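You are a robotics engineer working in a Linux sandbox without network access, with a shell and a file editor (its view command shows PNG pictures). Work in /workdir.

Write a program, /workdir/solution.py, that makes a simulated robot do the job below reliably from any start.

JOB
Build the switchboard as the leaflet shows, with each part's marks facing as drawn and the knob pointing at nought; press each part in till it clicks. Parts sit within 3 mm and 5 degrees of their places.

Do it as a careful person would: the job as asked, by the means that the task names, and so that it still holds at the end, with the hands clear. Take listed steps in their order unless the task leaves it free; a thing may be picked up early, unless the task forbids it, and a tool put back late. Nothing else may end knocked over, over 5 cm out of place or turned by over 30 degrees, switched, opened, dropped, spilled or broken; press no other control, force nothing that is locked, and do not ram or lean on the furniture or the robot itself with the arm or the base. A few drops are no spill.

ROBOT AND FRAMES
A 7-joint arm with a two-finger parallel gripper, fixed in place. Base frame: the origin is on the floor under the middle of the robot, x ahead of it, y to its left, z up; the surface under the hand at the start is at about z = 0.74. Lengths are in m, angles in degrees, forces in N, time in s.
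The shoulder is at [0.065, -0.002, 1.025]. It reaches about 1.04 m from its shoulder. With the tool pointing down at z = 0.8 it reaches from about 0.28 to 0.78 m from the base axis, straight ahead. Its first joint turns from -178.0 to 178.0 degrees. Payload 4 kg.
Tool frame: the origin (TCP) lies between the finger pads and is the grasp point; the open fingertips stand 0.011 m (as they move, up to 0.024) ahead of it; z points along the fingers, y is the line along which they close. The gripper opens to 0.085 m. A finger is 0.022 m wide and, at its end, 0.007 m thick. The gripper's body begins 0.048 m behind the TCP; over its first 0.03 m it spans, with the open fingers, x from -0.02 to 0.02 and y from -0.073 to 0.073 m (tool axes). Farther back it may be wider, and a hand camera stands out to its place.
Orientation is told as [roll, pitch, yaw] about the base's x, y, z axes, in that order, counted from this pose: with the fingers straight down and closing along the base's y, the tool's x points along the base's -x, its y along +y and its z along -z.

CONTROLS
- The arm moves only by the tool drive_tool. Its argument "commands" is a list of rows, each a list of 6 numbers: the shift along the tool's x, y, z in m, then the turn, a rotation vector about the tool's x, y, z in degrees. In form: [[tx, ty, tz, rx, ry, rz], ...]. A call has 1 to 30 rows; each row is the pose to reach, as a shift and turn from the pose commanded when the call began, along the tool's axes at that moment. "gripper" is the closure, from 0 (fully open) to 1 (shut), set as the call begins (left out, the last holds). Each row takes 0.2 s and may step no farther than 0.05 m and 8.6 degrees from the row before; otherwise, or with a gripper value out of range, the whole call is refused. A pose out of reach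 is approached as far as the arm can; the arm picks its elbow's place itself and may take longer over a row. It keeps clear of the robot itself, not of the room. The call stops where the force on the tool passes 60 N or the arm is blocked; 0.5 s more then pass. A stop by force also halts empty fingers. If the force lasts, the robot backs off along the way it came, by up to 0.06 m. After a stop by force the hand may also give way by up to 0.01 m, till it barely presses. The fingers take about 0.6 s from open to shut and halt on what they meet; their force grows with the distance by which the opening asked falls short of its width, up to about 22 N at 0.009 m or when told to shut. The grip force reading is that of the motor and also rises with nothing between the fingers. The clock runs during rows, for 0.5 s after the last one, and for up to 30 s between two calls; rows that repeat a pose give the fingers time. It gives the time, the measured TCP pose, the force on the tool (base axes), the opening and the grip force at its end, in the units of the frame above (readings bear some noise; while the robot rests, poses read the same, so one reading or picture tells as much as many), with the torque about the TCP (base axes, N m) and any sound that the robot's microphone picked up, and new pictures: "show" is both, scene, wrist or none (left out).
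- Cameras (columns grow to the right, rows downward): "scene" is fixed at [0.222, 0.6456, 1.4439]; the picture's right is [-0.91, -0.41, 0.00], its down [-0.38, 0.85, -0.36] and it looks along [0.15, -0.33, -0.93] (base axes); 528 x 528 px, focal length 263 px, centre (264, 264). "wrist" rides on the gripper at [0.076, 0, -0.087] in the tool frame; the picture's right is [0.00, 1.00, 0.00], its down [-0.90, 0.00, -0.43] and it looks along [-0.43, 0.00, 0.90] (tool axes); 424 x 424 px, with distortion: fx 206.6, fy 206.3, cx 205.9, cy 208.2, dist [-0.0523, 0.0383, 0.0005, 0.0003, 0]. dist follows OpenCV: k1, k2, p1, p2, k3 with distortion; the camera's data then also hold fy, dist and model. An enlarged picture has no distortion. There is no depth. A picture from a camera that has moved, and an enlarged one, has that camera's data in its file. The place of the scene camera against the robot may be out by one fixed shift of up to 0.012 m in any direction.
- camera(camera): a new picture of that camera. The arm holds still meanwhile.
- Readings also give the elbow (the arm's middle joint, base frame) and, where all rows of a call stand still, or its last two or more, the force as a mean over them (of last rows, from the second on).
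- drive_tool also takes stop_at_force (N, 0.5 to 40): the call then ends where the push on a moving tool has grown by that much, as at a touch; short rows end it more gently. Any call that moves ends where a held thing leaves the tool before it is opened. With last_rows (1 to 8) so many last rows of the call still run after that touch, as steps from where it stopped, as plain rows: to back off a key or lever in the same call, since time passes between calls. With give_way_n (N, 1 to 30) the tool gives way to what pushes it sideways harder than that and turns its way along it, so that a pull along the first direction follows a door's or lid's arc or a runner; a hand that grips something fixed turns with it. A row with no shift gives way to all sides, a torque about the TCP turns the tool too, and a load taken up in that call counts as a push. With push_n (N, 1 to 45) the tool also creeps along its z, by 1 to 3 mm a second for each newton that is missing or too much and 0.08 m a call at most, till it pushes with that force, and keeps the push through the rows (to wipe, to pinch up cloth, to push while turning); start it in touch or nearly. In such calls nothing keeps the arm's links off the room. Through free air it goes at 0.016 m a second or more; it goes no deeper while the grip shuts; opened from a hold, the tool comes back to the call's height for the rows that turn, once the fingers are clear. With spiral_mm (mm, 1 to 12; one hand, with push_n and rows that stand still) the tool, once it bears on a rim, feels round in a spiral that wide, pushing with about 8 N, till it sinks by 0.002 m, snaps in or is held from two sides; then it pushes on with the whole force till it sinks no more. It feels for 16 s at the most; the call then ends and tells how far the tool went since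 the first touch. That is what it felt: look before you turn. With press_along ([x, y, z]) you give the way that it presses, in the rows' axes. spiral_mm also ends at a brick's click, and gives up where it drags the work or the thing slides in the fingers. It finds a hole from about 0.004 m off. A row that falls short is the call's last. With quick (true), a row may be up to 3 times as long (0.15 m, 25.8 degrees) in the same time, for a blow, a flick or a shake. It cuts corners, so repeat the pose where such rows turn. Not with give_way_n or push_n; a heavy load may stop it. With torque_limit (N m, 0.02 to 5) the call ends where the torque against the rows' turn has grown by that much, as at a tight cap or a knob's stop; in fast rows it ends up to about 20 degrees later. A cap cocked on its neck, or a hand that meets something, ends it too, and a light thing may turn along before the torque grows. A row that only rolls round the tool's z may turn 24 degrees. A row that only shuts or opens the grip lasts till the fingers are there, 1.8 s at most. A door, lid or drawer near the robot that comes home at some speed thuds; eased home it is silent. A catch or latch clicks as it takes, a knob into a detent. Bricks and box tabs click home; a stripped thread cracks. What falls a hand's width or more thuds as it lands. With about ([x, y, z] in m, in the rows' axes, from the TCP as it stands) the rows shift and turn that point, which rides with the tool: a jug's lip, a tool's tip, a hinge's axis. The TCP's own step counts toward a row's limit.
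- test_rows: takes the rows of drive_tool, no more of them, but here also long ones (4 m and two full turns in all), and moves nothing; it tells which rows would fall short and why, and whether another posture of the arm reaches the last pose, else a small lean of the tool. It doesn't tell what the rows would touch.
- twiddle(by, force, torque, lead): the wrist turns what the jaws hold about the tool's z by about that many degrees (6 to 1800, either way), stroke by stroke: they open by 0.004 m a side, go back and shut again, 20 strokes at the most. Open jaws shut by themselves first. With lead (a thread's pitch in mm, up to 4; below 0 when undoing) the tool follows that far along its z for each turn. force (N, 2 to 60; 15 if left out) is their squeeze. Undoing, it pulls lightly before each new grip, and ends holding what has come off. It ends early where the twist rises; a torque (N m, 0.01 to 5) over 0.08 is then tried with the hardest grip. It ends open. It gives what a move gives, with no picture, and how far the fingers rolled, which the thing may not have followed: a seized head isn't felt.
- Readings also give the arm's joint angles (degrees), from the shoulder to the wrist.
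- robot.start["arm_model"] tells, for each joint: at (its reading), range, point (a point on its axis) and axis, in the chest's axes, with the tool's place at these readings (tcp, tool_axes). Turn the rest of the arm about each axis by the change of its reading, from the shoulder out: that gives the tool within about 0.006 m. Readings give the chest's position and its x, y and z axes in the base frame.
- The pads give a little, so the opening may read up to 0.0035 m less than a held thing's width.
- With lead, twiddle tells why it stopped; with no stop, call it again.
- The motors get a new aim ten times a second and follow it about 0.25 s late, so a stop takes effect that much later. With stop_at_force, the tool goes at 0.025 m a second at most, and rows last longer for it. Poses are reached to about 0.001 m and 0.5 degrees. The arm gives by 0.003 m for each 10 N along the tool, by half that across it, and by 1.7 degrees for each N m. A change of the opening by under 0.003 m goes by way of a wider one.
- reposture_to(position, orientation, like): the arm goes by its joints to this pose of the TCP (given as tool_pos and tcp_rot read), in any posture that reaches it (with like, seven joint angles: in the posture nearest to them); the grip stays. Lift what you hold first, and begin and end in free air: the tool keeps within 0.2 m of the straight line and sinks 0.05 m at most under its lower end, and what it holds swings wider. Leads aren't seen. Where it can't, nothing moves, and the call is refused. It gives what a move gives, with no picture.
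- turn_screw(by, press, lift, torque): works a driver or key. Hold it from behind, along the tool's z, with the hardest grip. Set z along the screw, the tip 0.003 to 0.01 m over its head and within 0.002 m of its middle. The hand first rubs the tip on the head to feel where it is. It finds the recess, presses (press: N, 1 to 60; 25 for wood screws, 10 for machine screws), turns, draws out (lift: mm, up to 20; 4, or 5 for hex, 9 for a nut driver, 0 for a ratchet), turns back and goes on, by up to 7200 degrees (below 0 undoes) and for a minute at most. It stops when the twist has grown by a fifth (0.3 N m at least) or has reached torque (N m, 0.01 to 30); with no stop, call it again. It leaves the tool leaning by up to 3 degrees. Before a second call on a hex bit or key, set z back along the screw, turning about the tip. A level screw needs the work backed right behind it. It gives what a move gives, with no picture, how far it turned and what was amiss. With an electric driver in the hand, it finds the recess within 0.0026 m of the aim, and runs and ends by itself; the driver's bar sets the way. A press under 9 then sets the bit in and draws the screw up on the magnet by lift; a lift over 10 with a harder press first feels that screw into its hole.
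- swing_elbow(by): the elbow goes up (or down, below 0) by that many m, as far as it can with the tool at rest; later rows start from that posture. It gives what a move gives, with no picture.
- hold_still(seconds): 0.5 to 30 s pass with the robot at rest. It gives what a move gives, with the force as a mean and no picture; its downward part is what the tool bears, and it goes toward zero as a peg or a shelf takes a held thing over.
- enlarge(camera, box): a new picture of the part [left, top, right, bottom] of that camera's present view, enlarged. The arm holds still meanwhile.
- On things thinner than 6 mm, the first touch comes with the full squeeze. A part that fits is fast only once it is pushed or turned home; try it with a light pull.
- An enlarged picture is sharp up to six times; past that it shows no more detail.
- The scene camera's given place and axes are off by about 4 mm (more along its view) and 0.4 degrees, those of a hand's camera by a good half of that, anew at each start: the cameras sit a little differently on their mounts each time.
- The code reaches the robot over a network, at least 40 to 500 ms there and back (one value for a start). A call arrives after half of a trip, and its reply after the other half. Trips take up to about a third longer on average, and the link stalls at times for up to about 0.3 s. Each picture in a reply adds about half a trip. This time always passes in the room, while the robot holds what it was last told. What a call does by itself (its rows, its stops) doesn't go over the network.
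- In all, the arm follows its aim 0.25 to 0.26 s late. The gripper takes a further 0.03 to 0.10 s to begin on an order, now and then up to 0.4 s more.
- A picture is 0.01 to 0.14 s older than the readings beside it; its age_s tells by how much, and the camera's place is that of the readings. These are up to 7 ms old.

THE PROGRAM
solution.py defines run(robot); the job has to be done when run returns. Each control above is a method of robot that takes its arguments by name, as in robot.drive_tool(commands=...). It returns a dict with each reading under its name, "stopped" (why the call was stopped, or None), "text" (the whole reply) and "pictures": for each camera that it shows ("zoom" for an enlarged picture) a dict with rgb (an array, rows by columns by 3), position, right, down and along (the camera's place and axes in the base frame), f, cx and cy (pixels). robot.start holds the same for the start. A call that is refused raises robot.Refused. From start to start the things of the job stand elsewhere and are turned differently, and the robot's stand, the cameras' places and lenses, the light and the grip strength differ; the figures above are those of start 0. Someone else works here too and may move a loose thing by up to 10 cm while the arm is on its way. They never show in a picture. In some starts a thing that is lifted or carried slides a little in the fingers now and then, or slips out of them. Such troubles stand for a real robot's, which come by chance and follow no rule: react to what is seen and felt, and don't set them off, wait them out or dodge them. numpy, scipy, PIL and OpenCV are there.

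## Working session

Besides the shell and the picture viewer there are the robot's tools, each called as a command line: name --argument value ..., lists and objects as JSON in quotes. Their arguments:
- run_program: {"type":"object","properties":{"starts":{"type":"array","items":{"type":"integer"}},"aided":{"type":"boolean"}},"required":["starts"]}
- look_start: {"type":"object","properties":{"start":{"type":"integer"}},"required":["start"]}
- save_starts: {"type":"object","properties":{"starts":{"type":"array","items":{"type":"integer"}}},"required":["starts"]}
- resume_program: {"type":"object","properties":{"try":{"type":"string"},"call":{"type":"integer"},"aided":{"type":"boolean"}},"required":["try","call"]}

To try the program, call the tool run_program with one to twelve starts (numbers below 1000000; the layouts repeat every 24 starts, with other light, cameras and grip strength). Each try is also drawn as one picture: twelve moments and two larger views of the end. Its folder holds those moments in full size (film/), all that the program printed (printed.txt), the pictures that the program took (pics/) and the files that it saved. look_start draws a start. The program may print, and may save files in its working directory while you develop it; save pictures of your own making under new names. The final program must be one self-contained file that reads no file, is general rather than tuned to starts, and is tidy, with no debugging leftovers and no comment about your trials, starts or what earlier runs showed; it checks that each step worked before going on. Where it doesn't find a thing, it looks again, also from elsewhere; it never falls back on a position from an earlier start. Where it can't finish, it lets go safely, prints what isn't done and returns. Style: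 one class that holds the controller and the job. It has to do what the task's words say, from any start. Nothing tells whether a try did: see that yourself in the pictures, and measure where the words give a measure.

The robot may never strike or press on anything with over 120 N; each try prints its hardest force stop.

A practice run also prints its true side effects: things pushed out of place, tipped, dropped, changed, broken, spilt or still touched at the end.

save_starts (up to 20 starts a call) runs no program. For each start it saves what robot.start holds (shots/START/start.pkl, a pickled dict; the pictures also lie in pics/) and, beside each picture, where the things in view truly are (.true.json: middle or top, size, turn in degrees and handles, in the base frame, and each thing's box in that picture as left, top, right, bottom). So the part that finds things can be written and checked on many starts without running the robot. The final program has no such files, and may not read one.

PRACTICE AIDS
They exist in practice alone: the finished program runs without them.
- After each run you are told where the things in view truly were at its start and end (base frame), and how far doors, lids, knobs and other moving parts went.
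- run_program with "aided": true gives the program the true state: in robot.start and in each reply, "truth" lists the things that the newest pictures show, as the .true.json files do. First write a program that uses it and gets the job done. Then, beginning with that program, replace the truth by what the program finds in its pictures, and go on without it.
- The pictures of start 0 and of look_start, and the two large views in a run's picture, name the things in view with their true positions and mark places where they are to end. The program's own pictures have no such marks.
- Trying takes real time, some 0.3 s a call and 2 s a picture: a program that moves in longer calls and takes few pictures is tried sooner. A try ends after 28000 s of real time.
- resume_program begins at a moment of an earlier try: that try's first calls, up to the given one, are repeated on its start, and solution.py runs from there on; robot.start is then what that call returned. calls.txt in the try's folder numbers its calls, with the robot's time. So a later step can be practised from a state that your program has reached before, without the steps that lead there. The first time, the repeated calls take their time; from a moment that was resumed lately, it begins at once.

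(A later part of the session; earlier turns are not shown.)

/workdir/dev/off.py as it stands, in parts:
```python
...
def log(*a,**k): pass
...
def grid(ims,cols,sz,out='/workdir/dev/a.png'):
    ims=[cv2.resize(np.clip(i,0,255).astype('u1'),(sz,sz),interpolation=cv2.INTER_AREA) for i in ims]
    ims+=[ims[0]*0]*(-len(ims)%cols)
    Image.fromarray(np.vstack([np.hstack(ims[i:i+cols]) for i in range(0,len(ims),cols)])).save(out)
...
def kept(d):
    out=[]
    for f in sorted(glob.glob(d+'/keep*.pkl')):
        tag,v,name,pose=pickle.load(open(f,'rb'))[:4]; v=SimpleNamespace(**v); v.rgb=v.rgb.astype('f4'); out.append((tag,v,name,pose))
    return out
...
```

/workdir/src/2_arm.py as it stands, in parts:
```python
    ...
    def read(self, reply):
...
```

```bash
cd /workdir && cat src/3_cam.py src/4_fit.py src/5_find.py
```

```text
    # ------------------------------------------------------------------ camera

    @staticmethod
    def camera_pose(picture):
        pose = shift(*picture["position"])
        axes = np.transpose([picture["right"], picture["down"], picture["along"]])
        pose[:3, :3] = Rotation.from_matrix(axes).as_matrix()
        return pose

    def look(self, point, radius):
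        """An enlarged picture of the hand camera that shows this much round a point."""
        lens = self.robot.start["pictures"]["wrist"]
        size = lens["rgb"].shape[0]
        x, y, depth = apply(inverse(self.tool @ self.mount), point)
        half = int(np.clip(lens["f"] * radius / depth, size / 12 + 1, size / 2))
        left, top = (int(np.clip(centre + lens["f"] * offset / depth - half, 0, size - 2 * half))
                     for centre, offset in ((lens["cx"], x), (lens["cy"], y)))
        box = [left, top, left + 2 * half, top + 2 * half]
        return self.as_view(self.robot.enlarge(camera="wrist", box=box)["pictures"]["zoom"])

    def as_view(self, picture):
        """A picture with its camera, white-balanced and labelled by colour; 0 marks the gripper."""
        told = self.camera_pose(picture)
        view = SimpleNamespace(told=told, pose=told @ self.mount_error, f=picture["f"],
                               centre=np.array([picture["cx"], picture["cy"]]) - 0.5)
        rgb = np.asarray(picture["rgb"], np.float32)
        hidden = np.zeros(rgb.shape[:2], np.uint8)
        for block in self.gripper_blocks(self.width, 0.7 * MM):
            corners = self.project(view, apply(self.tool, block))
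            cv2.fillConvexPoly(hidden, cv2.convexHull(corners.round().astype(np.int32)), 1)
        if self.table_colour is None:
            self.table_colour = np.median(rgb[hidden == 0], axis=0)
        view.rgb = (rgb * (100 * TABLE_TINT / self.table_colour)).astype(np.float32)
        distance = (view.pose[2, 3] - self.table - 0.03) / max(-view.pose[2, 2], 0.3)
        view.labels = self.label(view.rgb, hidden == 0, int(0.007 * view.f / distance) * 2 + 1)
        return view

    @staticmethod
    def label(rgb, seen, spot):
        """Labels the pixels by colour; prints up to so many pixels wide count as spots."""
        smooth = cv2.GaussianBlur(rgb, (0, 0), 0.6)
        hue, saturation, value = cv2.split(cv2.cvtColor(smooth, cv2.COLOR_RGB2HSV))
        wood = (hue > 12) & (hue < 44) & (saturation > 0.14) & (saturation < 0.42)
        shade = (hue > 12) & (hue < 60) & (saturation > 0.25) & (saturation < 0.68) & (value < 40)
        bare = wood & seen & (hue < 37) & (value < 170)
        shrunk = cv2.resize(np.dstack([value * bare, bare]).astype(np.float32), (53, 53),
                            interpolation=cv2.INTER_AREA)
        total, share = cv2.split(cv2.resize(cv2.GaussianBlur(shrunk, (0, 0), 6), value.shape[::-1]))
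        light = value / ((total + 11) / (share + 0.1))
        beige = (hue >= 44) & (hue < 80) & (saturation > 0.13) & (saturation < 0.42) & (value > 40)
        vivid = (saturation > 0.3) & (value > 14)
        labels = np.select(
            [~seen, (wood & (light < 1.4)) | shade, beige, vivid & ((hue < 12) | (hue > 330)),
             vivid & (hue < 31), vivid & (hue < 70), vivid & (hue < 170), vivid & (hue < 260),
             light > 1.2],
            [0, TABLE, BEIGE, RED, ORANGE, YELLOW, GREEN, BLUE, WHITE], DARK)
        grey = smooth.mean(axis=2)
        face = cv2.morphologyEx(grey, cv2.MORPH_CLOSE, np.ones((spot, spot), np.uint8))
        printed = seen & (labels != BLUE) & (grey < 0.72 * face) & (face / value.clip(1) * light > 1.1)
        tinged = seen & (hue > 190) & (hue < 300) & (saturation > 0.08)
        return (np.where(printed, labels & ~WHITE | SPOT, labels) | TINGE * tinged).astype(np.uint16)

    @staticmethod
    def project(view, points, camera=None):
        local = apply(inverse(view.pose if camera is None else camera), points)
        return view.centre + view.f * local[..., :2] / np.maximum(local[..., 2:], 1e-3)

    def viewpoint(self, point, distance, sideways=0.0, outward=0.0):
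        """A tool pose from which the camera looks down on a point, clear of the fingers."""
        x, y = point[:2] - self.hub
        sight = np.array([-np.sin(SIGHT), 0, np.cos(SIGHT)])
        for lean in np.arange(outward, 60, 4):
            pose = self.from_polar(np.degrees(np.arctan2(y, x)), 0, 0, 0, sideways, -lean)
            pose[:3, 3] = point - pose[:3, :3] @ (distance * sight + self.mount[:3, 3])
            if self.posture(pose) is not None:
                return pose
        return None

    # ------------------------------------------------------------------ recognising parts

    def likeness(self, view, name, centres, yaws, base=np.eye(4)):
        """How well the colours fit a part at each centre and yaw (in the base given), 0 to 1."""
        camera = inverse(view.pose) @ base
        middles = apply(camera, centres).astype(np.float32)[:, None, None]
        turns = np.array([camera[:3, :3] @ turn(z=yaw)[:3, :3] for yaw in yaws], np.float32)
        labels = np.pad(view.labels, 1)
        product = np.ones((len(centres), len(yaws)), np.float32)
        for colours, points, need in KINDS[name].patches:
            local = middles + np.einsum("yij,pj->ypi", turns, points)
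            column, row = (np.clip(local[..., axis] / local[..., 2] * view.f + view.centre[axis] + 1.5,
                                   0, len(labels) - 1).astype(np.int32) for axis in (0, 1))
            shown = labels[row, column]
            seen = np.count_nonzero(shown, axis=2)
            share = np.count_nonzero(shown & colours, axis=2) / np.maximum(seen, 0.6 * len(points))
            product *= 0.8 * np.minimum(share / need, 1) + 0.2 * share
        return product

    def match(self, view, name, centres, pitch, base=np.eye(4), least=0.5):
        """Where such parts show near these centres, which are a pitch apart: (score, pose) each."""
        part = KINDS[name]
        yaw_step = np.degrees(1.3 * pitch / (np.hypot(*part.size[:2]) / 2))
        yaws = np.arange(0, part.symmetry, yaw_step)
        found = []
        if len(centres) == 0:
            return found
        scores = np.vstack([self.likeness(view, name, centres[i:i + 400], yaws, base)
                            for i in range(0, len(centres), 400)])
        while scores.max() > 0.3 * least and len(found) < 12:
            at, turned = np.unravel_index(scores.argmax(), scores.shape)
            scores[np.linalg.norm(centres - centres[at], axis=1) < 0.7 * min(part.size[:2])] = 0
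            near = self.lattice(centres[at], 1.4 * pitch, pitch / 3)
            near_yaws = yaws[turned] + yaw_step * np.linspace(-1.5, 1.5, 10)
            fine = self.likeness(view, name, near, near_yaws, base)
            places, turns = np.nonzero(fine > 0.97 * fine.max())
            pose = base @ shift(*near[places].mean(axis=0)) @ turn(z=near_yaws[turns].mean())
            found.append((float(fine.max()), pose))
        return sorted((hit for hit in found if hit[0] > least), key=lambda hit: -hit[0])

    @staticmethod
    def lattice(centre, radius, pitch):
        steps = pitch * np.arange(-int(radius / pitch), int(radius / pitch) + 1)
        x, y = np.meshgrid(steps, steps)
        return centre + np.c_[x.ravel(), y.ravel(), np.zeros(x.size)]

    def labels_at(self, view, points):
        column, row = np.moveaxis(np.clip(self.project(view, points) + 1.5, 0, len(view.labels) + 1), -1, 0)
        return np.pad(view.labels, 1)[row.astype(int), column.astype(int)]

    def detect(self, view, name, centre, radius, least=0.5):
        """All parts of a kind that stand within a radius of a point, at its height."""
        size = KINDS[name].size
        large = size[0] > 0.1
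        pitch = (5 if large else 2) * MM
        centres = self.lattice(centre, radius, pitch)
        top = centres + [0, 0, min(size[2], 35 * MM) - 2 * MM]
        if large:
            keep = (self.labels_at(view, top) & (WHITE | BEIGE if name == "box" else WHITE | DARK)) > 0
        else:
            keep = self.labels_at(view, top) > TABLE
            centres, top = centres[keep], top[keep]
            ring = self.labels_at(view, top[:, None] + disc(np.hypot(*size[:2]) / 2 / MM + 6, -8))
            keep = np.count_nonzero(ring & TABLE, axis=1) >= 6
        return self.match(view, name, centres[keep], pitch, least=least)

    @staticmethod
    def gripper_blocks(opening, margin=0.0):
        """The gripper as blocks, each given by its eight corners in the tool frame."""
        tip, gap = np.interp(opening, *TIP), opening / 2
        spans = [((-half, half), (side * gap, side * (gap + thick)), (tip - end, tip - begin))
                 for begin, end, half, thick in FINGER for side in (-1, 1)]
        spans.append(((-0.02, 0.02), (-0.073, 0.073), (-0.078, -0.048)))
        return [np.array(np.meshgrid(*((min(span) - margin, max(span) + margin) for span in block)))
                .reshape(3, -1).T for block in spans]


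    # ------------------------------------------------------------------ measuring by edges

    def trace(self, view, outline, pose, reach):
        """Seeks an outline's edge within reach (mm) of where the pose puts it.

        Gives the points that are in sight, the pixel found for each, the edge's normal there
        (scaled to turn pixels into mm) and whether an edge was found.
        """
        sight = apply(inverse(pose), view.pose[:3, 3]) - outline.points
        facing = np.sum(sight * outline.outward, axis=1) / sight[:, 2]
        wall = facing * min(outline.depth, 1.0)
        plain = (wall < 0.3 * MM) | ((wall > 1.5 * MM) & np.isfinite(outline.depth))
        points = (outline.points - np.outer(wall > 0.3 * MM, [0, 0, min(outline.depth, 1.0)]))[plain]
        pixels = self.project(view, apply(pose, points))
        along, outward = (self.project(view, apply(pose, points + MM * way[plain])) - pixels
                          for way in (outline.along, outline.outward))
        along /= np.linalg.norm(along, axis=1, keepdims=True)
        normal = along[:, ::-1] * [1, -1]
        normal *= np.sign(np.sum(normal * outward, axis=1, keepdims=True))
        scale = view.f * MM / apply(inverse(view.pose) @ pose, points)[:, 2]
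        span = reach * scale.mean() + 2 if len(points) else 2
        steps = np.arange(-int(2 * span), int(2 * span) + 1) / 2
        lines = pixels[:, None] + normal[:, None] * steps[:, None]
        column, row = np.moveaxis(np.clip(lines + 1.5, 0, len(view.labels) + 1).astype(int), -1, 0)
        shown = np.pad(view.labels, 1)[row, column] > 0
        image = cv2.GaussianBlur(view.rgb @ outline.channel.astype(np.float32), (0, 0), 0.8)
        profile = sum(map_coordinates(image, (lines + side * along[:, None]).T[::-1], order=1, mode="nearest").T
                      for side in (-1.5, 0, 1.5)) / 3
        fall = np.pad(profile[:, :-4] - profile[:, 4:], ((0, 0), (2, 2))) * shown
        peak = np.clip((fall * (1 - 0.5 * (steps / span) ** 2)).argmax(axis=1), 2, len(steps) - 3)
        before, at, after = (fall[np.arange(len(peak)), peak + side] for side in (-2, 0, 2))
        offset = steps[peak] + np.clip(0.5 * (before - after) / np.minimum(before - 2 * at + after, -1e-6), -1, 1)
        found = (at > 3) & (before > 0) & (after > 0) & (at >= np.maximum(before, after))
        keep = shown[:, len(steps) // 2 - 3:len(steps) // 2 + 4].all(axis=1)
        return (points[keep], (pixels + normal * offset[:, None])[keep],
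                (normal / scale[:, None])[keep], found[keep])

    def fit(self, views, name, pose, slack, reaches=(2.5, 1.2, 0.6), mount_slack=(0,) * 6):
        """Fits a part's edges to pictures; gives its pose and the share of the edges that agree.

        The slack tells how far the pose may be out, as a row in the part's own axes; with a mount
        slack the error of the camera's mount is fitted too.
        """
        slack = np.r_[slack, mount_slack]
        free = np.nonzero(slack)[0]
        middle = shift(z=0.8 * KINDS[name].size[2])
        mount_error = self.mount_error

        def unpack(guess):
            row = np.zeros(12)
            row[free] = guess * slack[free]
            return pose @ middle @ from_row(row[:6]) @ inverse(middle), mount_error @ from_row(row[6:])

        def misses(guess):
            placed, error = unpack(guess)
            return np.concatenate([
                np.sum((self.project(view, apply(placed, points), view.told @ error) - pixels) * normal, 1)[found]
                for view, (points, pixels, normal, found) in traces])

        guess = np.zeros(len(free))
        for reach in reaches:
            placed, error = unpack(guess)
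            for view in views:
                view.pose = view.told @ error
            traces = [(view, [np.concatenate(part) for part in zip(*(
                self.trace(view, outline, placed, reach) for outline in KINDS[name].edges))]) for view in views]
            guess = least_squares(lambda guess: np.r_[misses(guess), 0.15 * guess], guess, loss="soft_l1"
                                  if reach > 2 else "cauchy", f_scale=0.25 * reach, max_nfev=25).x
        placed, self.mount_error = unpack(guess)
        sought = sum(len(points) for _, (points, *_) in traces)
        pixel = np.median(np.concatenate([np.linalg.norm(normal, axis=1) for _, (_, _, normal, _) in traces]))
        return placed, np.count_nonzero(abs(misses(guess)) < 0.35 + 0.4 * pixel) / max(sought, 20)

    # ------------------------------------------------------------------ finding things

    def view_from_above(self, point, distance, radius):
        pose = self.viewpoint(point, distance)
        if pose is None:
            return None
        self.travel(pose)
        return self.look(point, radius)

    def find_box(self):
        for bearing in (15, -35, 65, -85, 115):
            point = apply(shift(*self.hub, self.table) @ turn(z=bearing), [0.56, 0, 0])
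            view = self.view_from_above(point, 0.5, 0.45)
            for _, pose in self.detect(view, "box", point, 0.5, 0.25)[:2]:
                if self.measure_box(pose):
                    return
        raise Stuck("the box was not found")

    def measure_box(self, pose):
        """Fits the box's place and the error of the camera's mount to views from several sides."""
        middle = apply(pose, [0, 0, 0.03])
        views = [self.view_from_above(middle, 0.3, 0.16)]
        hits = self.detect(views[0], "box", pose[:3, 3], 0.06, 0.25) if views[0] else []
        if not hits:
            return False
        pose, share = self.fit(views, "box", hits[0][1], (0.01, 0.01, 0.01, 0, 0, 3), (10, 6, 4, 2))
        middle = apply(pose, [0, 0, 0.03])
        if share < 0.4:
            return False
        above = self.polar(shift(*middle) @ TOOL_DOWN)[:2]
        for tool in (*(self.viewpoint(middle, 0.28, *lean) for lean in ((28, 4), (-28, 4), (0, 30))),
                     *(self.from_polar(*above, self.table + 0.14, twist, 0, 0) for twist in (-90, 90))):
            if tool is not None and self.posture(tool) is not None:
                self.travel(tool)
                views.append(self.look(middle, 0.16))
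        pose, share = self.fit(views, "box", shift(z=self.table - pose[2, 3]) @ pose, (0.01, 0.01, 0.002, 0, 0, 3),
                               (8, 4, 2.5, 1, 0.6), (3 * MM, 3 * MM, 3 * MM, 0.4, 0.4, 0.4))
        seats = [self.labels_at(views[0], apply(pose, spread(rect(26, 9, 7, x), 40)[0])) for x in (-50, 50)]
        green, blue = ([np.count_nonzero(seat & colour) for seat in seats] for colour in (GREEN, BLUE))
        if share < 0.6 or min(max(green), max(blue)) < 8:
            self.mount_error = np.eye(4)
            return False
        self.board = pose if green[0] + blue[1] > green[1] + blue[0] else pose @ turn(z=180)
        self.table = pose[2, 3]
        return True

    def survey(self):
        for x, y in SURVEY:
            point = apply(self.board, [x, y, 0])
            view = self.view_from_above(point, 0.4, 0.22)
            if view is not None:
                self.notice(view, point, 0.22)

    def in_sight(self, view, name, pose):
        size = KINDS[name].size / MM
        outline = spread(rect(size[0] / 2 + 2, size[1] / 2 + 2, min(size[2], 35)), 24)[0]
        return np.mean(self.labels_at(view, apply(pose, outline)) > 0) > (0.6 if size[0] > 100 else 0.95)

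    @staticmethod
    def gap_to(name, pose, points):
        """How far points lie outside a part's footprint."""
        local = apply(inverse(pose), points)[..., :2]
        if name in ("knob", "lug"):
            return np.linalg.norm(local, axis=-1) - (KINDS[name].size[0] / 2 if name == "knob" else 0.012)
        beyond = abs(local) - KINDS[name].size[:2] / 2
        return np.linalg.norm(beyond.clip(0), axis=-1) + beyond.max(axis=-1).clip(None, 0)

    def overlap(self, one, other):
        return min(self.gap_to(a.name, a.pose, b.pose[:3, 3]) for a, b in ((one, other), (other, one))) < 3 * MM

    @staticmethod
    def is_near(pose, other, distance, angle):
        return np.linalg.norm(pose[:3, 3] - other[:3, 3]) < distance and abs(yaw_of(inverse(pose) @ other)) < angle

    def forget(self, part):
        self.loose = [other for other in self.loose if other is not part]

    def sightings(self, view, names, centre, radius):
        """The parts of these kinds that a picture shows round a point, the surest first."""
        seen = []
        for name in names:
            for score, pose in self.detect(view, name, centre, radius):
                if self.in_sight(view, name, pose):
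                    pose, share = self.fit([view], name, pose, (3 * MM, 3 * MM, 0, 0, 0, 5), (4, 2.5, 1.2, 0.6))
                    share = min(share / KINDS[name].crisp, 1.0)
                    seen.append(SimpleNamespace(name=name, pose=pose, score=float(score * share), confirmed=False))
        kept = []
        for part in sorted(seen, key=lambda part: -part.score):
            if part.score > 0.42 and not any(self.overlap(part, other) for other in kept):
                kept.append(part)
        return kept

    def notice(self, view, centre, radius):
        """Brings the list of loose parts up to date with what a picture shows round a point."""
        for old in self.loose:
            if np.mean(self.labels_at(view, apply(old.pose, KINDS[old.name].patches[0][1])) == TABLE) > 0.5:
                self.forget(old)
        for part in self.sightings(view, self.unfitted(), centre, radius):
            if self.gap_to("box", self.board, part.pose[:3, 3]) > 0:
                self.enter(part)

    def unfitted(self):
        return sorted({name for name, _, _ in STEPS[len(self.fitted):]})

    def enter(self, part):
        """Puts a sighting on the list of loose parts, unless a surer one is known in its place."""
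        rivals = [old for old in self.loose if self.overlap(old, part)]
        if all(part.score > old.score * (0.75 if old.name == part.name else 0.95) for old in rivals):
            for old in rivals:
                if old.name == part.name:
                    old.pose = min(self.alike(part.name, part.pose), key=lambda pose: abs(yaw_of(inverse(pose) @ old.pose)))
                    old.score, part = part.score, old
                self.forget(old)
            self.loose.append(part)

    def look_round(self, name, point):
        """Looks from above at the table round a point, and on the board if that is near."""
        point = np.r_[point[:2], self.table]
        radius = 0.11 + KINDS[name].size[0] / 2
        self.rise()
        self.open_to(0.085)
        view = self.view_from_above(point, 1.2 * radius + 0.15, radius + 0.03)
        if view is None:
            return
        log("  round", keep=(view, name, shift(*point)))
        self.notice(view, point, radius)
        if name == "frame":
            for part in self.sightings(view, [name], point + [0, 0, KINDS["box"].size[2]], radius):
                self.enter(part)
```

```bash
cd /workdir && cat src/6_plan.py src/7_job.py; cat dev/log.py dev/build.sh
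```

```text
    # ------------------------------------------------------------------ choosing a grip

    @staticmethod
    def hold_of(way, tilt, flip, aside):
        """The tool's pose in a part's frame for a grip that leans about the closing line."""
        lean = turn(y=tilt)
        across, back = np.meshgrid(np.linspace(-11, 11, 12), np.linspace(0, 30, 31))
        pad = apply(lean, MM * np.c_[across.ravel(), np.zeros(back.size), back.ravel()])
        height = way.low - pad[:, 2].min()
        middle = pad[pad[:, 2] + height < way.top, 0].mean()
        return (way.place @ shift(aside - middle, 0, height) @ lean @ turn(z=flip) @ TOOL_DOWN
                @ shift(z=-np.interp(way.width, *TIP)))

    def obstacles(self, part):
        """The things about a part: kind, pose and the height of the top."""
        things = [(other.name, other.pose, other.pose[2, 3] + KINDS[other.name].size[2])
                  for other in self.loose + self.fitted if other is not part]
        if self.gap_to("box", self.board, part.pose[:3, 3]) > 0:
            things.append(("box", self.board, self.table + KINDS["box"].size[2]))
        return things + [("lug", self.board @ shift(x), self.table + 8 * MM) for x in (-0.127, 0.127)]

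    def clearance(self, tool, opening, part):
        """The least gap between the gripper, on its way down to a pose, and the things about."""
        steps = np.linspace(0, 1, 4)
        mix = np.array(np.meshgrid(steps, steps, steps)).reshape(3, -1).T
        points = apply(tool, np.vstack([block.min(axis=0) + mix * np.ptp(block, axis=0)
                                        for block in self.gripper_blocks(opening)]))
        return min(self.gap_to(name, pose, points[points[:, 2] < top + 2 * MM]).min(initial=1.0)
                   for name, pose, top in self.obstacles(part))

    def raised(self, pose, height):
        """A pose lifted or lowered to a height over the table."""
        return shift(z=self.table + height - pose[2, 3]) @ pose

    def grasps(self, part, final, skew=0, aside=0):
        """The grasps that reach a part, best first; final ones also serve to press it in.

        With a skew the fingers come down askew of a slim part and turn it as they shut; they may
        also take it aside of its middle (mm).
        """
        found = []
        stance = part.pose @ turn(z=skew)
        for rank, way in enumerate(GRIPS[part.name]):
            if (final and way.tilt is None) or (skew and way.width > 22 * MM):
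                continue
            span = (way.width + 22 * MM * np.sin(np.radians(abs(skew)))) / np.cos(np.radians(skew))
            for flip, side in ((0, 1), (0, -1), (180, 1), (180, -1)):
                for tilt in range(0 if side > 0 else 4, (way.tilt if final else 56) + 1, 4):
                    hold = self.hold_of(way, side * tilt, flip, aside * MM)
                    tool = stance @ hold
                    _, _, _, twist, _, inward = self.polar(tool)
                    if tilt > 30 and inward < 0 and abs(twist) > 100:
                        break
                    if self.posture(tool) is None or self.posture(self.raised(stance, TRAVEL - way.low) @ hold) is None:
                        continue
                    for play in (7 * MM, 5 * MM, 3 * MM):
                        gap = self.clearance(tool, span + 2 * play, part)
                        if gap > 3 * MM:
                            break
                    cost = tilt / 8 + (abs(twist) / 140) ** 4 + 0.05 * rank + max(0, 8 - (gap + play) / MM)
                    if gap > 0.5 * MM:
                        found.append(SimpleNamespace(way=way, hold=hold, skew=turn(z=skew), cost=cost,
                                                     opening=span + 2 * play))
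                    if gap > 3 * MM:
                        break
        return sorted(found, key=lambda grasp: grasp.cost)

    def can_carry(self, part, goal, grasp):
        return (self.posture(goal @ grasp.hold) is not None and self.swing(
            self.raised(part.pose @ grasp.skew, CARRIED), self.raised(goal, CARRIED), grasp.hold) is not None)

    def alike(self, name, pose):
        return [pose @ turn(z=yaw) for yaw in range(0, 360, KINDS[name].symmetry)]

    def plan_fitting(self, part, seat):
        """A grasp that takes a part straight to its seat, with that seat, or None."""
        for grasp in self.grasps(part, final=True):
            twist = self.polar(part.pose @ grasp.hold)[3]
            goals = self.alike(part.name, seat)
            for goal in sorted(goals, key=lambda goal: abs(self.polar(goal @ grasp.hold)[3] - twist)):
                if self.can_carry(part, goal, grasp):
                    return grasp, goal
        return None

    def plan_staging(self, part, spot, seat):
        """A grasp that brings a part to a spot, turned so that it can be fitted from there."""
        bearings = [self.polar(shift(*point) @ TOOL_DOWN)[0] for point in (part.pose[:3, 3], spot)]
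        for grasp in (grasp for way in AWKWARD for grasp in self.grasps(part, False, *way)):
            for extra in (0, 30, -30, 60, -60):
                goal = shift(*spot) @ turn(z=yaw_of(part.pose) + bearings[1] - bearings[0] + extra)
                if part.name == "frame" and abs(wrap(yaw_of(goal) - yaw_of(self.board), 180)) < 20:
                    continue
                staged = SimpleNamespace(name=part.name, pose=goal)
                if self.can_carry(part, goal, grasp) and self.plan_fitting(staged, seat):
                    return grasp, goal
        return None

    def free_spots(self, part):
        """Spots within easy reach with room for a part and the fingers, nearest first."""
        room = np.hypot(*KINDS[part.name].size[:2]) / 2 + 0.03
        spots = apply(self.board, self.lattice(np.zeros(3), 0.48, 0.015))
        radius = np.linalg.norm(spots[:, :2] - self.hub, axis=1)
        spots = spots[(radius > 0.4) & (radius < 0.66) & (apply(inverse(self.board), spots)[:, 1] < 0.18)
                      & (apply(inverse(self.board), spots)[:, 1] > room - 0.38)]
        gaps = np.min([self.gap_to(other.name, other.pose, spots) for other in self.loose if other is not part]
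                      + [self.gap_to("box", self.board, spots) - 0.03], axis=0)
        cost = np.linalg.norm(spots - part.pose[:3, 3], axis=1) + 20 * (room - gaps).clip(0)
        chosen = []
        for spot in spots[np.argsort(cost)][:400]:
            if all(np.linalg.norm(spot - other) > 0.05 for other in chosen):
                chosen.append(spot)
        return chosen[:6]

    def is_bare(self, part, goal):
        """Looks whether the table is bare where a part is to be set down."""
        radius = KINDS[part.name].size.max() / 2 + 0.04
        view = self.view_from_above(goal[:3, 3], max(0.25, 2 * radius), radius + 0.04)
        if view is None:
            return False
        points = self.lattice(goal[:3, 3], radius, radius / 12)
        points = points[(self.gap_to(part.name, goal, points) < 0.02) & (self.gap_to(part.name, part.pose, points) > 0.02)]
        labels = self.labels_at(view, points)
        return np.count_nonzero(labels & ANY - TABLE) < 0.04 * np.count_nonzero(labels)

    # ------------------------------------------------------------------ handling parts

    def close_look(self, name, pose):
        size = KINDS[name].size
        return self.look(apply(pose, [0, 0, 0.7 * size[2]]), np.hypot(*size[:2]) / 2 + 0.015)

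    def hover(self, part, grasp):
        """Goes over a part and looks whether it and its neighbours still stand as planned for."""
        planned = part.pose
        self.travel(self.raised(planned, TRAVEL - grasp.way.low) @ grasp.skew @ grasp.hold)
        self.open_to(grasp.opening)
        radius = 0.08 + KINDS[part.name].size[0] / 2
        self.notice(self.look(planned[:3, 3], radius), self.raised(planned, 0)[:3, 3], radius)
        return (any(other is part for other in self.loose) and self.is_near(part.pose, planned, 8 * MM, 10)
                and self.clearance(part.pose @ grasp.skew @ grasp.hold, grasp.opening, part) > 0)

    def take(self, part, grasp):
        """Grasps and lifts a part; gives the tool's pose in the part's frame, or None."""
        if not self.hover(part, grasp):
            log("  hover failed")
            return None
        poise = shift(z=max(self.table + POISED - part.pose[2, 3] - grasp.way.low, 0.02))
        self.settle(poise @ part.pose @ grasp.skew @ grasp.hold)
        view = self.close_look(part.name, part.pose)
        pose, share = self.fit([view], part.name, part.pose, (3 * MM, 3 * MM, 0, 0, 0, 4), (4, 2, 1, 0.6))
        log("  pre", inverse(part.pose) @ pose, share, keep=(view, part.name, pose))
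        self.forget(part)
        if share > (0.4 if self.is_near(pose, part.pose, 2 * MM, 3) else 0.7):
            part.pose = pose
            hold = self.pinch(pose @ grasp.skew, grasp)
            if hold is not None:
                self.move(self.raised(pose, CARRIED) @ grasp.skew @ hold, 0.02)
                return hold if self.holds(part.name, hold) else None
        self.look_round(part.name, part.pose[:3, 3])
        return None

    def pinch(self, pose, grasp):
        """Lowers the fingers round a part and shuts them; gives the hold, or None."""
        if self.move(shift(z=3 * MM) @ pose @ grasp.hold, 0.005, stop_at_force=5)["stopped"]:
            log("  blocked")
            return None
        self.settle(pose @ grasp.hold)
        self.drive([self.aim], gripper=1.0)
        log("  grip", inverse(pose) @ self.tool @ inverse(grasp.hold), self.width - grasp.way.width)
        if abs(self.width - grasp.way.width) > 3 * MM:
            self.open_to(grasp.opening)
            return None
        return grasp.hold @ from_row(as_row(inverse(pose @ grasp.hold) @ self.tool) * [1, 0, 1, 0, 1, 0])

    def holds(self, name, hold):
        """Tells whether the part is still in the fingers; if not, looks where it has fallen."""
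        if self.reply["stopped"]:
            self.read(self.robot.hold_still(seconds=0.6))
        if self.width > 6 * MM:
            return True
        log("  LOST", name, self.reply["clock"], inverse(self.board) @ self.tool @ inverse(hold), self.sounds)
        self.look_round(name, (self.tool @ inverse(hold))[:3, 3])
        return False

    def carry(self, name, goal, hold):
        """Carries the part in the hand over a goal; tells whether it is still in the hand."""
        above = self.raised(goal, CARRIED)
        path = self.swing(self.aim @ inverse(hold), above, hold)
        if path is not None:
            self.drive(path)
        if self.width > 6 * MM and not self.reply["stopped"] and not np.allclose(self.aim, above @ hold, atol=1e-4):
            log("  SHORT")
            self.reposture(above @ hold)
        return self.holds(name, hold)

    def sits_well(self, name, hold):
        """Looks whether a part sits in the fingers as it was taken; it may have sunk a little."""
        pose = self.tool @ inverse(hold)
        view = self.close_look(name, pose)
        lean = 2 if KINDS[name].size[0] > 0.1 else 0
        now, share = max((self.fit([view], name, shift(z=-sunk * MM) @ pose, (0, MM, 3 * MM, lean, lean, 1),
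                                   (4, 2, 1, 0.6)) for sunk in (0, 4)), key=lambda fit: fit[1])
        log("  hand", inverse(pose) @ now, share, keep=(view, name, pose))
        return share > 0.33

    def press_in(self, name, seat, hold, height):
        """Lowers the part in the hand into its seat; tells whether it clicked in."""
        def clicked():
            log("  touch", inverse(seat) @ self.tool @ inverse(hold), self.sounds)
            return self.sounds[-1:] == ["snap"] and (inverse(seat) @ self.tool @ inverse(hold))[2, 3] < 8 * MM

        self.settle(self.raised(seat, height) @ hold)
        self.sounds.clear()
        if self.width < 6 * MM or not self.sits_well(name, hold):
            return False
        for force in (8, 12, 16):
            self.move(shift(z=-6 * MM) @ seat @ hold, 0.004, stop_at_force=force)
            if self.width > 6 * MM and not clicked():
                self.drive([self.aim] * 6, push_n=force + 4, spiral_mm=3)
                log("  SPIRAL")
            if clicked():
                return True
            if self.width < 6 * MM:
                return False
            if (inverse(seat) @ self.tool @ inverse(hold))[2, 3] < 2.5 * MM:
                hold = self.grip_higher(seat, hold)
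            else:
                self.move(self.raised(seat, height) @ hold, 0.01)
                self.settle(self.raised(seat, height) @ hold)
        return False

    def grip_higher(self, pose, hold):
        """Takes a new grip on a part that is all but home, in case the fingertips bear on something."""
        log("  HIGHER")
        hold = shift(z=1.2 * MM) @ hold
        self.open_to(self.width + 5 * MM)
        self.settle(pose @ hold)
        self.drive([self.aim], gripper=1.0)
        return hold

    def let_go(self):
        self.open_to(self.width + 7 * MM)
        self.rise()

    def set_down(self, name, goal, hold):
        """Carries the part in the hand to a place and sets it down gently."""
        self.move(self.raised(self.aim @ inverse(hold), CARRIED) @ hold, 0.01)
        if self.carry(name, goal, hold):
            self.settle(shift(z=0.02) @ goal @ hold)
            self.move(shift(z=-6 * MM) @ goal @ hold, 0.003, stop_at_force=3)
            log("  down", inverse(goal) @ self.tool @ inverse(hold))
            self.let_go()
            self.look_round(name, goal[:3, 3])

    def bring_near(self, part, seat):
        """Moves a part that cannot be fitted from where it stands to a better spot."""
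        spots = [apply(self.board, [0, 0, KINDS["box"].size[2]])] if part.name == "frame" else self.free_spots(part)
        for spot in spots:
            plan = self.plan_staging(part, spot, seat)
            if plan and (part.name == "frame" or self.is_bare(part, plan[1])):
                grasp, goal = plan
                log(" stage", self.polar(part.pose @ grasp.skew @ grasp.hold).round(2), part.name, yaw_of(grasp.skew), grasp.way.width)
                hold = self.take(part, grasp)
                if hold is not None:
                    self.set_down(part.name, goal, hold)
                return
        raise Stuck(f"the {part.name} is out of reach")

    # ------------------------------------------------------------------ the job

    def choose(self, name):
        """The surest loose part of a kind; a doubtful one is looked at again, a missing one sought."""
        for _ in range(3):
            while any(part.name == name for part in self.loose):
                part = max((part for part in self.loose if part.name == name),
                           key=lambda part: min(part.score, 0.7) - 0.1 * self.polar(part.pose @ TOOL_DOWN)[1])
                if part.score > 0.65 or part.confirmed:
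                    return part
                log(" DOUBT", name, part.score)
                self.forget(part)
                self.look_round(name, part.pose[:3, 3])
                for other in self.loose:
                    other.confirmed |= other.name == name and self.is_near(other.pose, part.pose, 8 * MM, 360)
            log(" SURVEY", name)
            self.survey()
        raise Stuck(f"the {name} was not found")

    def install(self, name, seat, height):
        for _ in range(10):
            part = self.choose(name)
            plan = self.plan_fitting(part, seat)
            if plan is None:
                self.bring_near(part, seat)
                continue
            grasp, goal = plan
            log(name, self.reply["clock"], part.score, self.polar(part.pose @ grasp.hold).round(2))
            hold = self.take(part, grasp)
            if hold is None or not self.carry(name, goal, hold):
                continue
            if self.press_in(name, goal, hold, height):
                self.let_go()
                self.fitted.append(SimpleNamespace(name=name, pose=goal))
                return
            if self.holds(name, hold):
                log("  BACK")
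                self.set_down(name, part.pose, hold)
        raise Stuck(f"the {name} could not be fitted")

    def build(self):
        self.find_box()
        log("box", self.board, self.mount_error)
        self.survey()
        log([(part.name[:6], round(part.score, 2)) for part in self.loose], state=self)
        for name, place, height in STEPS:
            self.install(name, self.board @ shift(*MM * np.array(place)), height * MM)
        log("DONE", keep=(self.view_from_above(self.board[:3, 3], 0.33, 0.13), "cover", self.board))


def run(robot):
    try:
        Switchboard(robot).build()
    except Stuck as trouble:
        print(trouble)


_KEPT=[]
def log(*items, keep=None, state=None):
    import pickle
    if state: pickle.dump({k:getattr(state,k) for k in ('loose','board','table','mount_error','table_colour','mount')},open('state.pkl','wb'))
    out=[]
    for x in items:
        if isinstance(x,np.ndarray) and x.shape==(4,4): out.append('['+' '.join('%.1f'%v for v in as_row(x)*[1e3,1e3,1e3,1,1,1])+']')
        elif isinstance(x,float): out.append('%.3g'%x)
        else: out.append(str(x))
    with open('log.txt','a') as f: f.write(' '.join(out)+'\n')
    if keep:
        v=keep[0]; _KEPT.append(1)
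        pickle.dump((items[0].strip(),dict(vars(v),rgb=v.rgb.astype('f2')),*keep[1:]),open('keep%03d.pkl'%len(_KEPT),'wb'))
cd /workdir; cat src/*.py dev/log.py $1 > solution.py; python3 -m py_compile solution.py
```

```bash
cd /workdir && cat dev/off.py dev/ls.py dev/x.py dev/t11.py; ls runs/023_start49 runs/023_start49/film | head -60
```

```text
"""offline helpers: build a Switchboard without robot, load views of a run"""
import glob,json,pickle,sys,re
from PIL import Image
exec(''.join(open(f).read() for f in sorted(glob.glob('/workdir/src/*.py'))))
def log(*a,**k): pass
def board(start):
    return Switchboard(SimpleNamespace(start=pickle.load(open(f'/workdir/shots/{start%24}/start.pkl','rb'))))
def view(s,f,width=0.085):
    c=json.load(open(f[:-4]+'.json')); c['rgb']=np.array(Image.open(f).convert('RGB'))
    s.tool=s.camera_pose(c)@inverse(s.mount); s.width=width
    return s.as_view(c)
def truth(start):
    return json.load(open(f'/workdir/shots/{start%24}/pics/000_scene.true.json'))['things']
PAL=np.array([[110,80,50],[255,255,255],[0,0,0],[255,0,0],[255,128,0],[255,255,0],[0,200,0],[0,80,255],[170,190,140],[255,0,255]],'u1')
def labelpic(v): return np.where((v.labels&SPOT>0)[...,None]&(v.labels&(TABLE|DARK|BEIGE)>0)[...,None]|(v.labels==SPOT)[...,None],np.array([0,255,255],'u1'),PAL[np.log2(np.maximum(v.labels&ANY,1)).astype(int)+9*(v.labels==0)])
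def grid(ims,cols,sz,out='/workdir/dev/a.png'):
    ims=[cv2.resize(np.clip(i,0,255).astype('u1'),(sz,sz),interpolation=cv2.INTER_AREA) for i in ims]
    ims+=[ims[0]*0]*(-len(ims)%cols)
    Image.fromarray(np.vstack([np.hstack(ims[i:i+cols]) for i in range(0,len(ims),cols)])).save(out)
def overlay(s,v,name,pose,reach=1.0,k=2,gain=1.3):
    im=cv2.resize(np.clip(v.rgb*gain,0,255).astype('u1'),None,fx=k,fy=k,interpolation=cv2.INTER_CUBIC)
    for o in KINDS[name].edges:
        P,px,n,f=s.trace(v,o,pose,reach); uv=s.project(v,apply(pose,P)); r=abs(((uv-px)*n).sum(1))
        for p,ff,rr in zip(uv,f,r): cv2.circle(im,tuple(((p+.5)*k-.5).round().astype(int)),2,(0,255,0) if ff and rr<0.4 else (255,255,0) if ff else (255,0,0),-1)
    return im
def kept(d):
    out=[]
    for f in sorted(glob.glob(d+'/keep*.pkl')):
        tag,v,name,pose=pickle.load(open(f,'rb'))[:4]; v=SimpleNamespace(**v); v.rgb=v.rgb.astype('f4'); out.append((tag,v,name,pose))
    return out
def kfit(s,v,name,pose,slack,reaches=(2.5,1.2,0.6)):
    s.mount_error=inverse(v.told)@v.pose; return s.fit([v],name,pose,slack,reaches)
def mm(T): return np.round(as_row(T)*[1e3,1e3,1e3,1,1,1],2)
def replay(d):
    """board with calibration of a run (from its log) and the list of its zoom pictures"""
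    st=int(d.rstrip('/').split('start')[-1]); s=board(st)
    line=[l for l in open(d+'/log.txt') if l.startswith('box')][0]
    B,E=[np.array(x.split(),float)*[1e-3,1e-3,1e-3,1,1,1] for x in re.findall(r'\[(.*?)\]',line)[:2]]
    c=json.load(open(d+'/pics/000_wrist.json'))
    s.board=from_row(B); s.table=B[2]
    fs=sorted(glob.glob(d+'/pics/*zoom.png')); view(s,fs[0]); s.mount_error=from_row(E)
    return s,fs
def resurvey(d):
    s,fs=replay(d); k=len(fs)
    # survey pictures: the 12 whose camera looks at the survey points
    for x,y in SURVEY:
        P=apply(s.board,[x,y,0]); want=s.viewpoint(P,0.4)
        if want is None: print('no view',x,y); continue
        for f in fs[:30]:
            c=json.load(open(f[:-4]+'.json'))
            if np.linalg.norm(np.array(c['position'])-(want@s.mount)[:3,3])<0.004:
                s.notice(view(s,f),P,0.22); break
    return s
NM={'green earth terminal':'green terminal','blue neutral terminal':'blue terminal','grid frame':'frame','socket module':'socket','rocker switch':'rocker','fan regulator':'regulator','red indicator':'indicator','usb module':'usb','regulator knob':'knob','cover plate':'cover'}
def true_parts(st): return [SimpleNamespace(name=NM.get(t['name'],t['name']),pose=shift(*t['centre'][:2],0.74)@turn(z=t['yaw']),score=1.0) for t in truth(st)]
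def survey_views(d):
    s,fs=replay(d); out=[]
    for x,y in SURVEY:
        P=apply(s.board,[x,y,0]); want=s.viewpoint(P,0.4)
        if want is None: continue
        for f in fs[:30]:
            c=json.load(open(f[:-4]+'.json'))
            if np.linalg.norm(np.array(c['position'])-(want@s.mount)[:3,3])<0.004: out.append((view(s,f),P)); break
    return s,out
def crop(s,v,pose,im,r=0.04,k=1,sz=200):
    c=(s.project(v,apply(pose,[0,0,0.012]))+.5)*k; h=r*v.f/np.linalg.norm(v.pose[:3,3]-pose[:3,3])*k; z=sz/2/h
    return cv2.warpAffine(np.clip(im,0,255).astype('u1'),np.array([[z,0,sz/2-z*c[0]],[0,z,sz/2-z*c[1]]]),(sz,sz),flags=cv2.INTER_NEAREST)
def load_state(d):
    s=board(int(d.rstrip('/').split('start')[-1])); vars(s).update(pickle.load(open(d+'/state.pkl','rb')))
    for p in s.loose: p.confirmed=True
    return s
"""compact log: python3 dev/ls.py runs/020*  -> only unusual lines"""
import sys,re,numpy as np
for d in sys.argv[1:]:
    print('==',d); cur=''; n=0; sp=0
    for l in open(d+'/log.txt'):
        l=l.rstrip(); v=[np.array(x.split(),float) for x in re.findall(r'\[([-\d. e+]+)\]',l)]
        w=l.split()
        if l.startswith('box'): print(l.split(']')[0]); continue
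        if l.startswith('[('): print('  weak',[x for x in eval(l) if x[1]<0.65],len(eval(l))); continue
        if l.startswith(' stage'): cur=l; print(' stage',v[0][[1,3,4,5]],' '.join(l.split(']')[1].split())); continue
        if not l.startswith(' ') and not l.startswith('DONE'): cur=' '.join(w[:3]); n+=1; continue
        odd=True
        if w[0]=='pre': odd=abs(v[0]).max()>2 or float(w[-1])<0.6
        elif w[0]=='grip': odd=abs(v[0]).max()>1.2 or abs(float(w[-1]))>0.0015
        elif w[0]=='hand': odd=abs(v[0]).max()>2 or float(w[-1])<0.55
        elif w[0]=='touch': odd='snap' in l and abs(v[0][2])>1.2
        elif w[0]=='SPIRAL': sp+=1; odd=False
        elif w[0]=='round': odd=False
        elif w[0]=='down': odd=abs(v[0]).max()>1.5
        if odd: print('  ',cur[:22],'|',l.strip()[:170])
    print('  picks',n,'spirals',sp)

GW=([0,0.0214,0.0344,0.0473,0.0604,0.0853],[1,.75,.6,.45,.3,0])
def G(w): return float(np.interp(w,*GW))
B10=shift(0.6446,-0.1004,0.74)@turn(z=-90.23)
STD=('clock','tool_pos','tcp_rot','contact_force','moment','grip_width','grip_force','joint angles','elbow','chest','joints allow','mean force')
def extra(r): return ' | '.join(l[:int(45 if 'changed by as' in l else 200)] for l in r['text'].split('\n') if l.strip() and not l.startswith(STD))
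def rep(s,tag,P=None,hold=None):
    r=s.reply
    e=as_row(inverse(P)@s.tool@inverse(hold))*[1e3,1e3,1e3,1,1,1] if P is not None else ''
    print(tag,'t%.1f'%r['clock'],' '.join('%.1f'%v for v in e),'F',' '.join('%.1f'%v for v in s.force@(P[:3,:3] if P is not None else np.eye(3))),'w%.1f'%(s.width*1e3),extra(r))
def boot(robot,start=10):
    import pickle
    if 'arm_model' in robot.start and robot.start['clock']<0.01: return Switchboard(robot)
    now=robot.start; st=pickle.load(open('/workdir/shots/%d/start.pkl'%start,'rb'))
    s=Switchboard(SimpleNamespace(start=st)); s.robot=robot; robot.start=st; s.read(now); s.aim=s.tool; return s
def mk(s,P,goal,tipz,w,x=0,y=0,tilt=0,cy=0):
    best=None
    for flip in (0,180):
        h=shift(x,y,tipz+0.011*abs(np.sin(np.radians(tilt))))@turn(z=cy)@turn(y=tilt)@turn(z=flip)@TOOL_DOWN@shift(z=-np.interp(w,*TIP))
        if s.posture(P@h) is None or s.posture(goal@h) is None: continue
        c=abs(s.polar(P@h)[3])
        if best is None or c<best[0]: best=(c,h)
    return best[1]
def up(T,h): return shift(z=h)@T
def pick(s,P,h,w,look=0.05,gap=0.014):
    s.drive(s.arc(s.aim,up(P@h,0.10)),gripper=G(w+gap))
    s.reposture(up(P@h,0.03)); rep(s,' pre',P,h)
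    if look: s.look(apply(P,[0,0,0.02]),look)
    s.move(P@h,0.01,stop_at_force=8); rep(s,' down',P,h)
    s.drive([s.aim],gripper=1.0)
    h=inverse(P)@s.tool; h[1,3]=0
    s.move(up(s.aim,0.11),0.025)
    return h
def over(s,goal,h,z,r=0.04):
    s.drive(s.arc(s.aim,up(goal@h,0.10)))
    s.reposture(up(goal@h,z)); rep(s,' over',goal,h)
    s.look(apply(s.tool@inverse(h),[0,0,0.02]),r)
def steps(s,goal,h,zs):
    for z in zs:
        s.move(goal@shift(z=z*MM)@h,0.004); rep(s,'  z%.0f'%z,goal,h)
        if s.force[2]>25 or 'snap' in s.reply.get('heard',''): break
def leave(s,w):
    s.drive([s.aim],gripper=G(w+0.008)); s.move(up(s.aim,0.09),0.03)
"""planner coverage: every step of saved states, with the part moved at random by up to 10 cm"""
exec(open('dev/off.py').read())
from multiprocessing import Pool
import time
def gap(s,a,b):
    return min(s.gap_to(p.name,p.pose,apply(q.pose,spread(rect(*KINDS[q.name].size[:2]/2/MM,0),40)[0] if q.name!='knob' else disc(15,0))).min() for p,q in ((a,b),(b,a)))
def job(a):
    d,seed=a; rng=np.random.default_rng(seed); s=load_state(d); out=[]; n=0
    s.loose=[p for p in s.loose if p.score>0.5 or 'term' in p.name]
    for name,place,h in STEPS:
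        c=[p for p in s.loose if p.name==name]; seat=s.board@shift(*MM*np.array(place))
        if c:
            p=max(c,key=lambda p:p.score); p0=p.pose
            for _ in range(200*(seed>0)):
                a=rng.uniform(0,7); p.pose=shift(*rng.uniform(.03,.1)*np.array([np.cos(a),np.sin(a)]))@p0@turn(z=rng.uniform(-20,20))
                loc=apply(inverse(s.board),p.pose[:3,3])
                if s.polar(p.pose@TOOL_DOWN)[1]<0.9 and -0.37<loc[1]<0.24 and all(gap(s,p,o)>0.005 for o in s.loose+[SimpleNamespace(name='box',pose=s.board)] if o is not p): break
                p.pose=p0
            t0=time.time(); pl=s.plan_fitting(p,seat); n+=1
            if pl is None:
                for sp in [apply(s.board,[0,0,.045])] if name=='frame' else s.free_spots(p)[:2]:
                    pl=s.plan_staging(p,sp,seat)
                    if pl: break
            if pl is None or time.time()-t0>12: out.append('%s %d %s %s r%.2f tw%.0f %s near %s %.0fs'%(d[-2:],seed,'FAIL' if pl is None else 'slow',name,*s.polar(p.pose@TOOL_DOWN)[[1,3]],mm(inverse(s.board)@p.pose)[[0,1,5]].round(),[(o.name[:5],int(1e3*gap(s,p,o))) for o in s.loose+[SimpleNamespace(name='box',pose=s.board)] if o is not p and gap(s,p,o)<0.03],time.time()-t0))
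            s.forget(p)
        s.fitted.append(SimpleNamespace(name=name,pose=seat))
    return n,out
if __name__=='__main__':
    ds=[d[:-10] for d in sorted(glob.glob(sys.argv[1]+'/state.pkl'))]
    R=Pool(2).map(job,[(d,k) for d in ds for k in range(int(sys.argv[2]),int(sys.argv[3]))],1)
    print(sum(r[0] for r in R)); print('\n'.join(x for r in R for x in r[1]))
runs/023_start49:
calls.txt
film
film.png
keep001.pkl
keep002.pkl
keep003.pkl
keep004.pkl
keep005.pkl
keep006.pkl
keep007.pkl
keep008.pkl
keep009.pkl
keep010.pkl
keep011.pkl
keep012.pkl
keep013.pkl
keep014.pkl
keep015.pkl
keep016.pkl
keep017.pkl
keep018.pkl
keep019.pkl
log.txt
pics
printed.txt
solution.py
state.pkl

runs/023_start49/film:
00_0s.png
01_28s.png
02_59s.png
03_86s.png
04_120s.png
05_157s.png
06_186s.png
07_236s.png
08_293s.png
09_362s.png
10_452s.png
11_554s.png
```

```bash
cd /workdir
grep -n "left the tool" -B3 -A3 runs/023_start39/calls.txt | cut -c1-260 | head -60; head -c 1500 runs/023_start39/calls.txt; grep -h "grip \[" runs/023_start39/log.txt | head -30
```

```text
1 6.6 s drive_tool
2 9.6 s drive_tool
3 12.3 s reposture_to
4 12.4 s enlarge
5 16.4 s drive_tool
6 17.4 s reposture_to
7 17.5 s enlarge
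8 19.6 s drive_tool
9 20.8 s reposture_to
10 20.8 s enlarge
11 23.9 s drive_tool
12 25.5 s reposture_to
13 25.6 s enlarge
14 27.9 s drive_tool
15 30.0 s reposture_to
16 30.1 s enlarge
17 34.8 s drive_tool
18 36.8 s reposture_to
19 36.9 s enlarge
20 43.5 s drive_tool
21 45.7 s drive_tool
22 48.4 s reposture_to
23 48.5 s enlarge
24 52.5 s drive_tool
25 53.8 s reposture_to
26 53.9 s enlarge
27 60.4 s drive_tool
28 61.8 s reposture_to
29 61.9 s enlarge
30 66.5 s drive_tool
31 67.5 s reposture_to
32 67.6 s enlarge
33 73.0 s drive_tool
34 73.9 s reposture_to
35 74.0 s enlarge
36 79.0 s drive_tool
37 79.8 s reposture_to
38 79.9 s enlarge
39 87.7 s drive_tool
40 89.3 s reposture_to
41 89.4 s enlarge
42 98.3 s drive_tool
43 99.2 s reposture_to
44 99.3 s enlarge
45 107.2 s drive_tool
46 108.1 s reposture_to
47 108.2 s enlarge
48 113.5 s drive_tool
49 114.3 s reposture_to
50 114.4 s enlarge
51 119.8 s drive_tool
52 120.7 s reposture_to
53 120.8 s enlarge
54 125.3 s drive_tool
55 126.1 s reposture_to
56 126.2 s enlarge
57 131.4 s drive_tool
58 132.7 s reposture_to
59 132.8 s enlarge
60 137.9 s drive_tool
61 138.9 s reposture_to
62 140.1 s drive_tool
63 140.2 s enlarge
64 142.1 s reposture_to
65 142.2 s enlarge
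66 144.7 s drive_tool
67 145.4 s reposture_to
68 146.4 s drive_tool
69 148.0 s drive_tool
70 150.2 s drive_tool
71 151.4 s reposture_to
72 151.5 s  grip [-0.3 -0.2 -0.1 -0.0 -0.1 -0.2] 0.0002
  grip [-0.2 -0.2 0.4 0.0 0.1 -0.0] 0.0002
  grip [-0.6 0.2 0.3 0.2 0.2 -0.0] 0
  grip [-0.2 0.3 0.2 0.0 0.0 -0.1] 0.0006
  grip [-0.3 -0.1 -0.1 0.1 0.0 0.2] 0.0002
  grip [-0.0 -0.1 0.2 0.1 -0.1 -0.1] 0.0005
  grip [0.0 -0.0 0.1 -0.0 0.2 0.2] 0.0004
  grip [-0.1 0.0 0.3 -0.1 0.1 0.1] 0.0002
  grip [0.6 -0.3 0.0 -0.1 -0.2 0.1] 0.0005
  grip [-0.4 0.2 0.4 0.2 -0.1 -0.1] 0.0004
  grip [0.5 0.1 -0.1 -0.0 -0.1 -0.0] 0.0003
  grip [-0.3 -0.2 0.0 0.0 0.1 -0.0] 0.0005
  grip [0.3 -0.2 -0.3 0.1 -0.2 -0.1] 0.0005
  grip [-0.1 0.0 0.4 0.0 0.2 -0.1] 0.0007
  grip [-0.3 0.1 -0.3 -0.1 0.1 0.0] 0.0001
  grip [0.3 0.2 0.3 0.0 -0.0 0.2] 0.0002
  grip [0.1 -0.0 0.3 0.3 -0.1 -0.2] 0.0009
  grip [0.0 0.3 -0.1 0.0 0.0 0.1] 0.0001
  grip [-0.1 0.2 -0.1 0.2 0.0 0.2] 0
  grip [-0.2 0.1 0.1 0.2 -0.1 -0.1] 0.0003
  grip [-0.3 -0.1 -0.3 0.2 -0.0 -0.1] -0.0006
  grip [0.0 0.1 0.3 -0.1 0.1 -0.1] 0
```

```bash
cd /workdir && cat > dev/t12.py <<'E'
exec(open('dev/off.py').read())
ims=[]
for st in (39,40,44,49,56):
    d='runs/023_start%d'%st
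    L=[l for l in open(d+'/log.txt') if l.split()[0] in('pre','hand','round','DONE','LOST')]
    K=kept(d); i=0; lost=False
    for l in L:
        if l.split()[0]=='LOST': lost=True; continue
        if lost: ims.append(K[i][1].rgb*1.2); print(st,i,K[i][0],K[i][2])
        lost=False; i+=1
grid(ims,4,400)
E
python3 dev/t12.py
```

```text
39 16 round rocker
39 18 round rocker
40 13 round socket
40 27 round rocker
40 31 round usb
44 19 round rocker
49 14 round socket
49 18 round socket
56 13 round socket
56 24 round rocker
56 32 round rocker
56 37 round rocker
```

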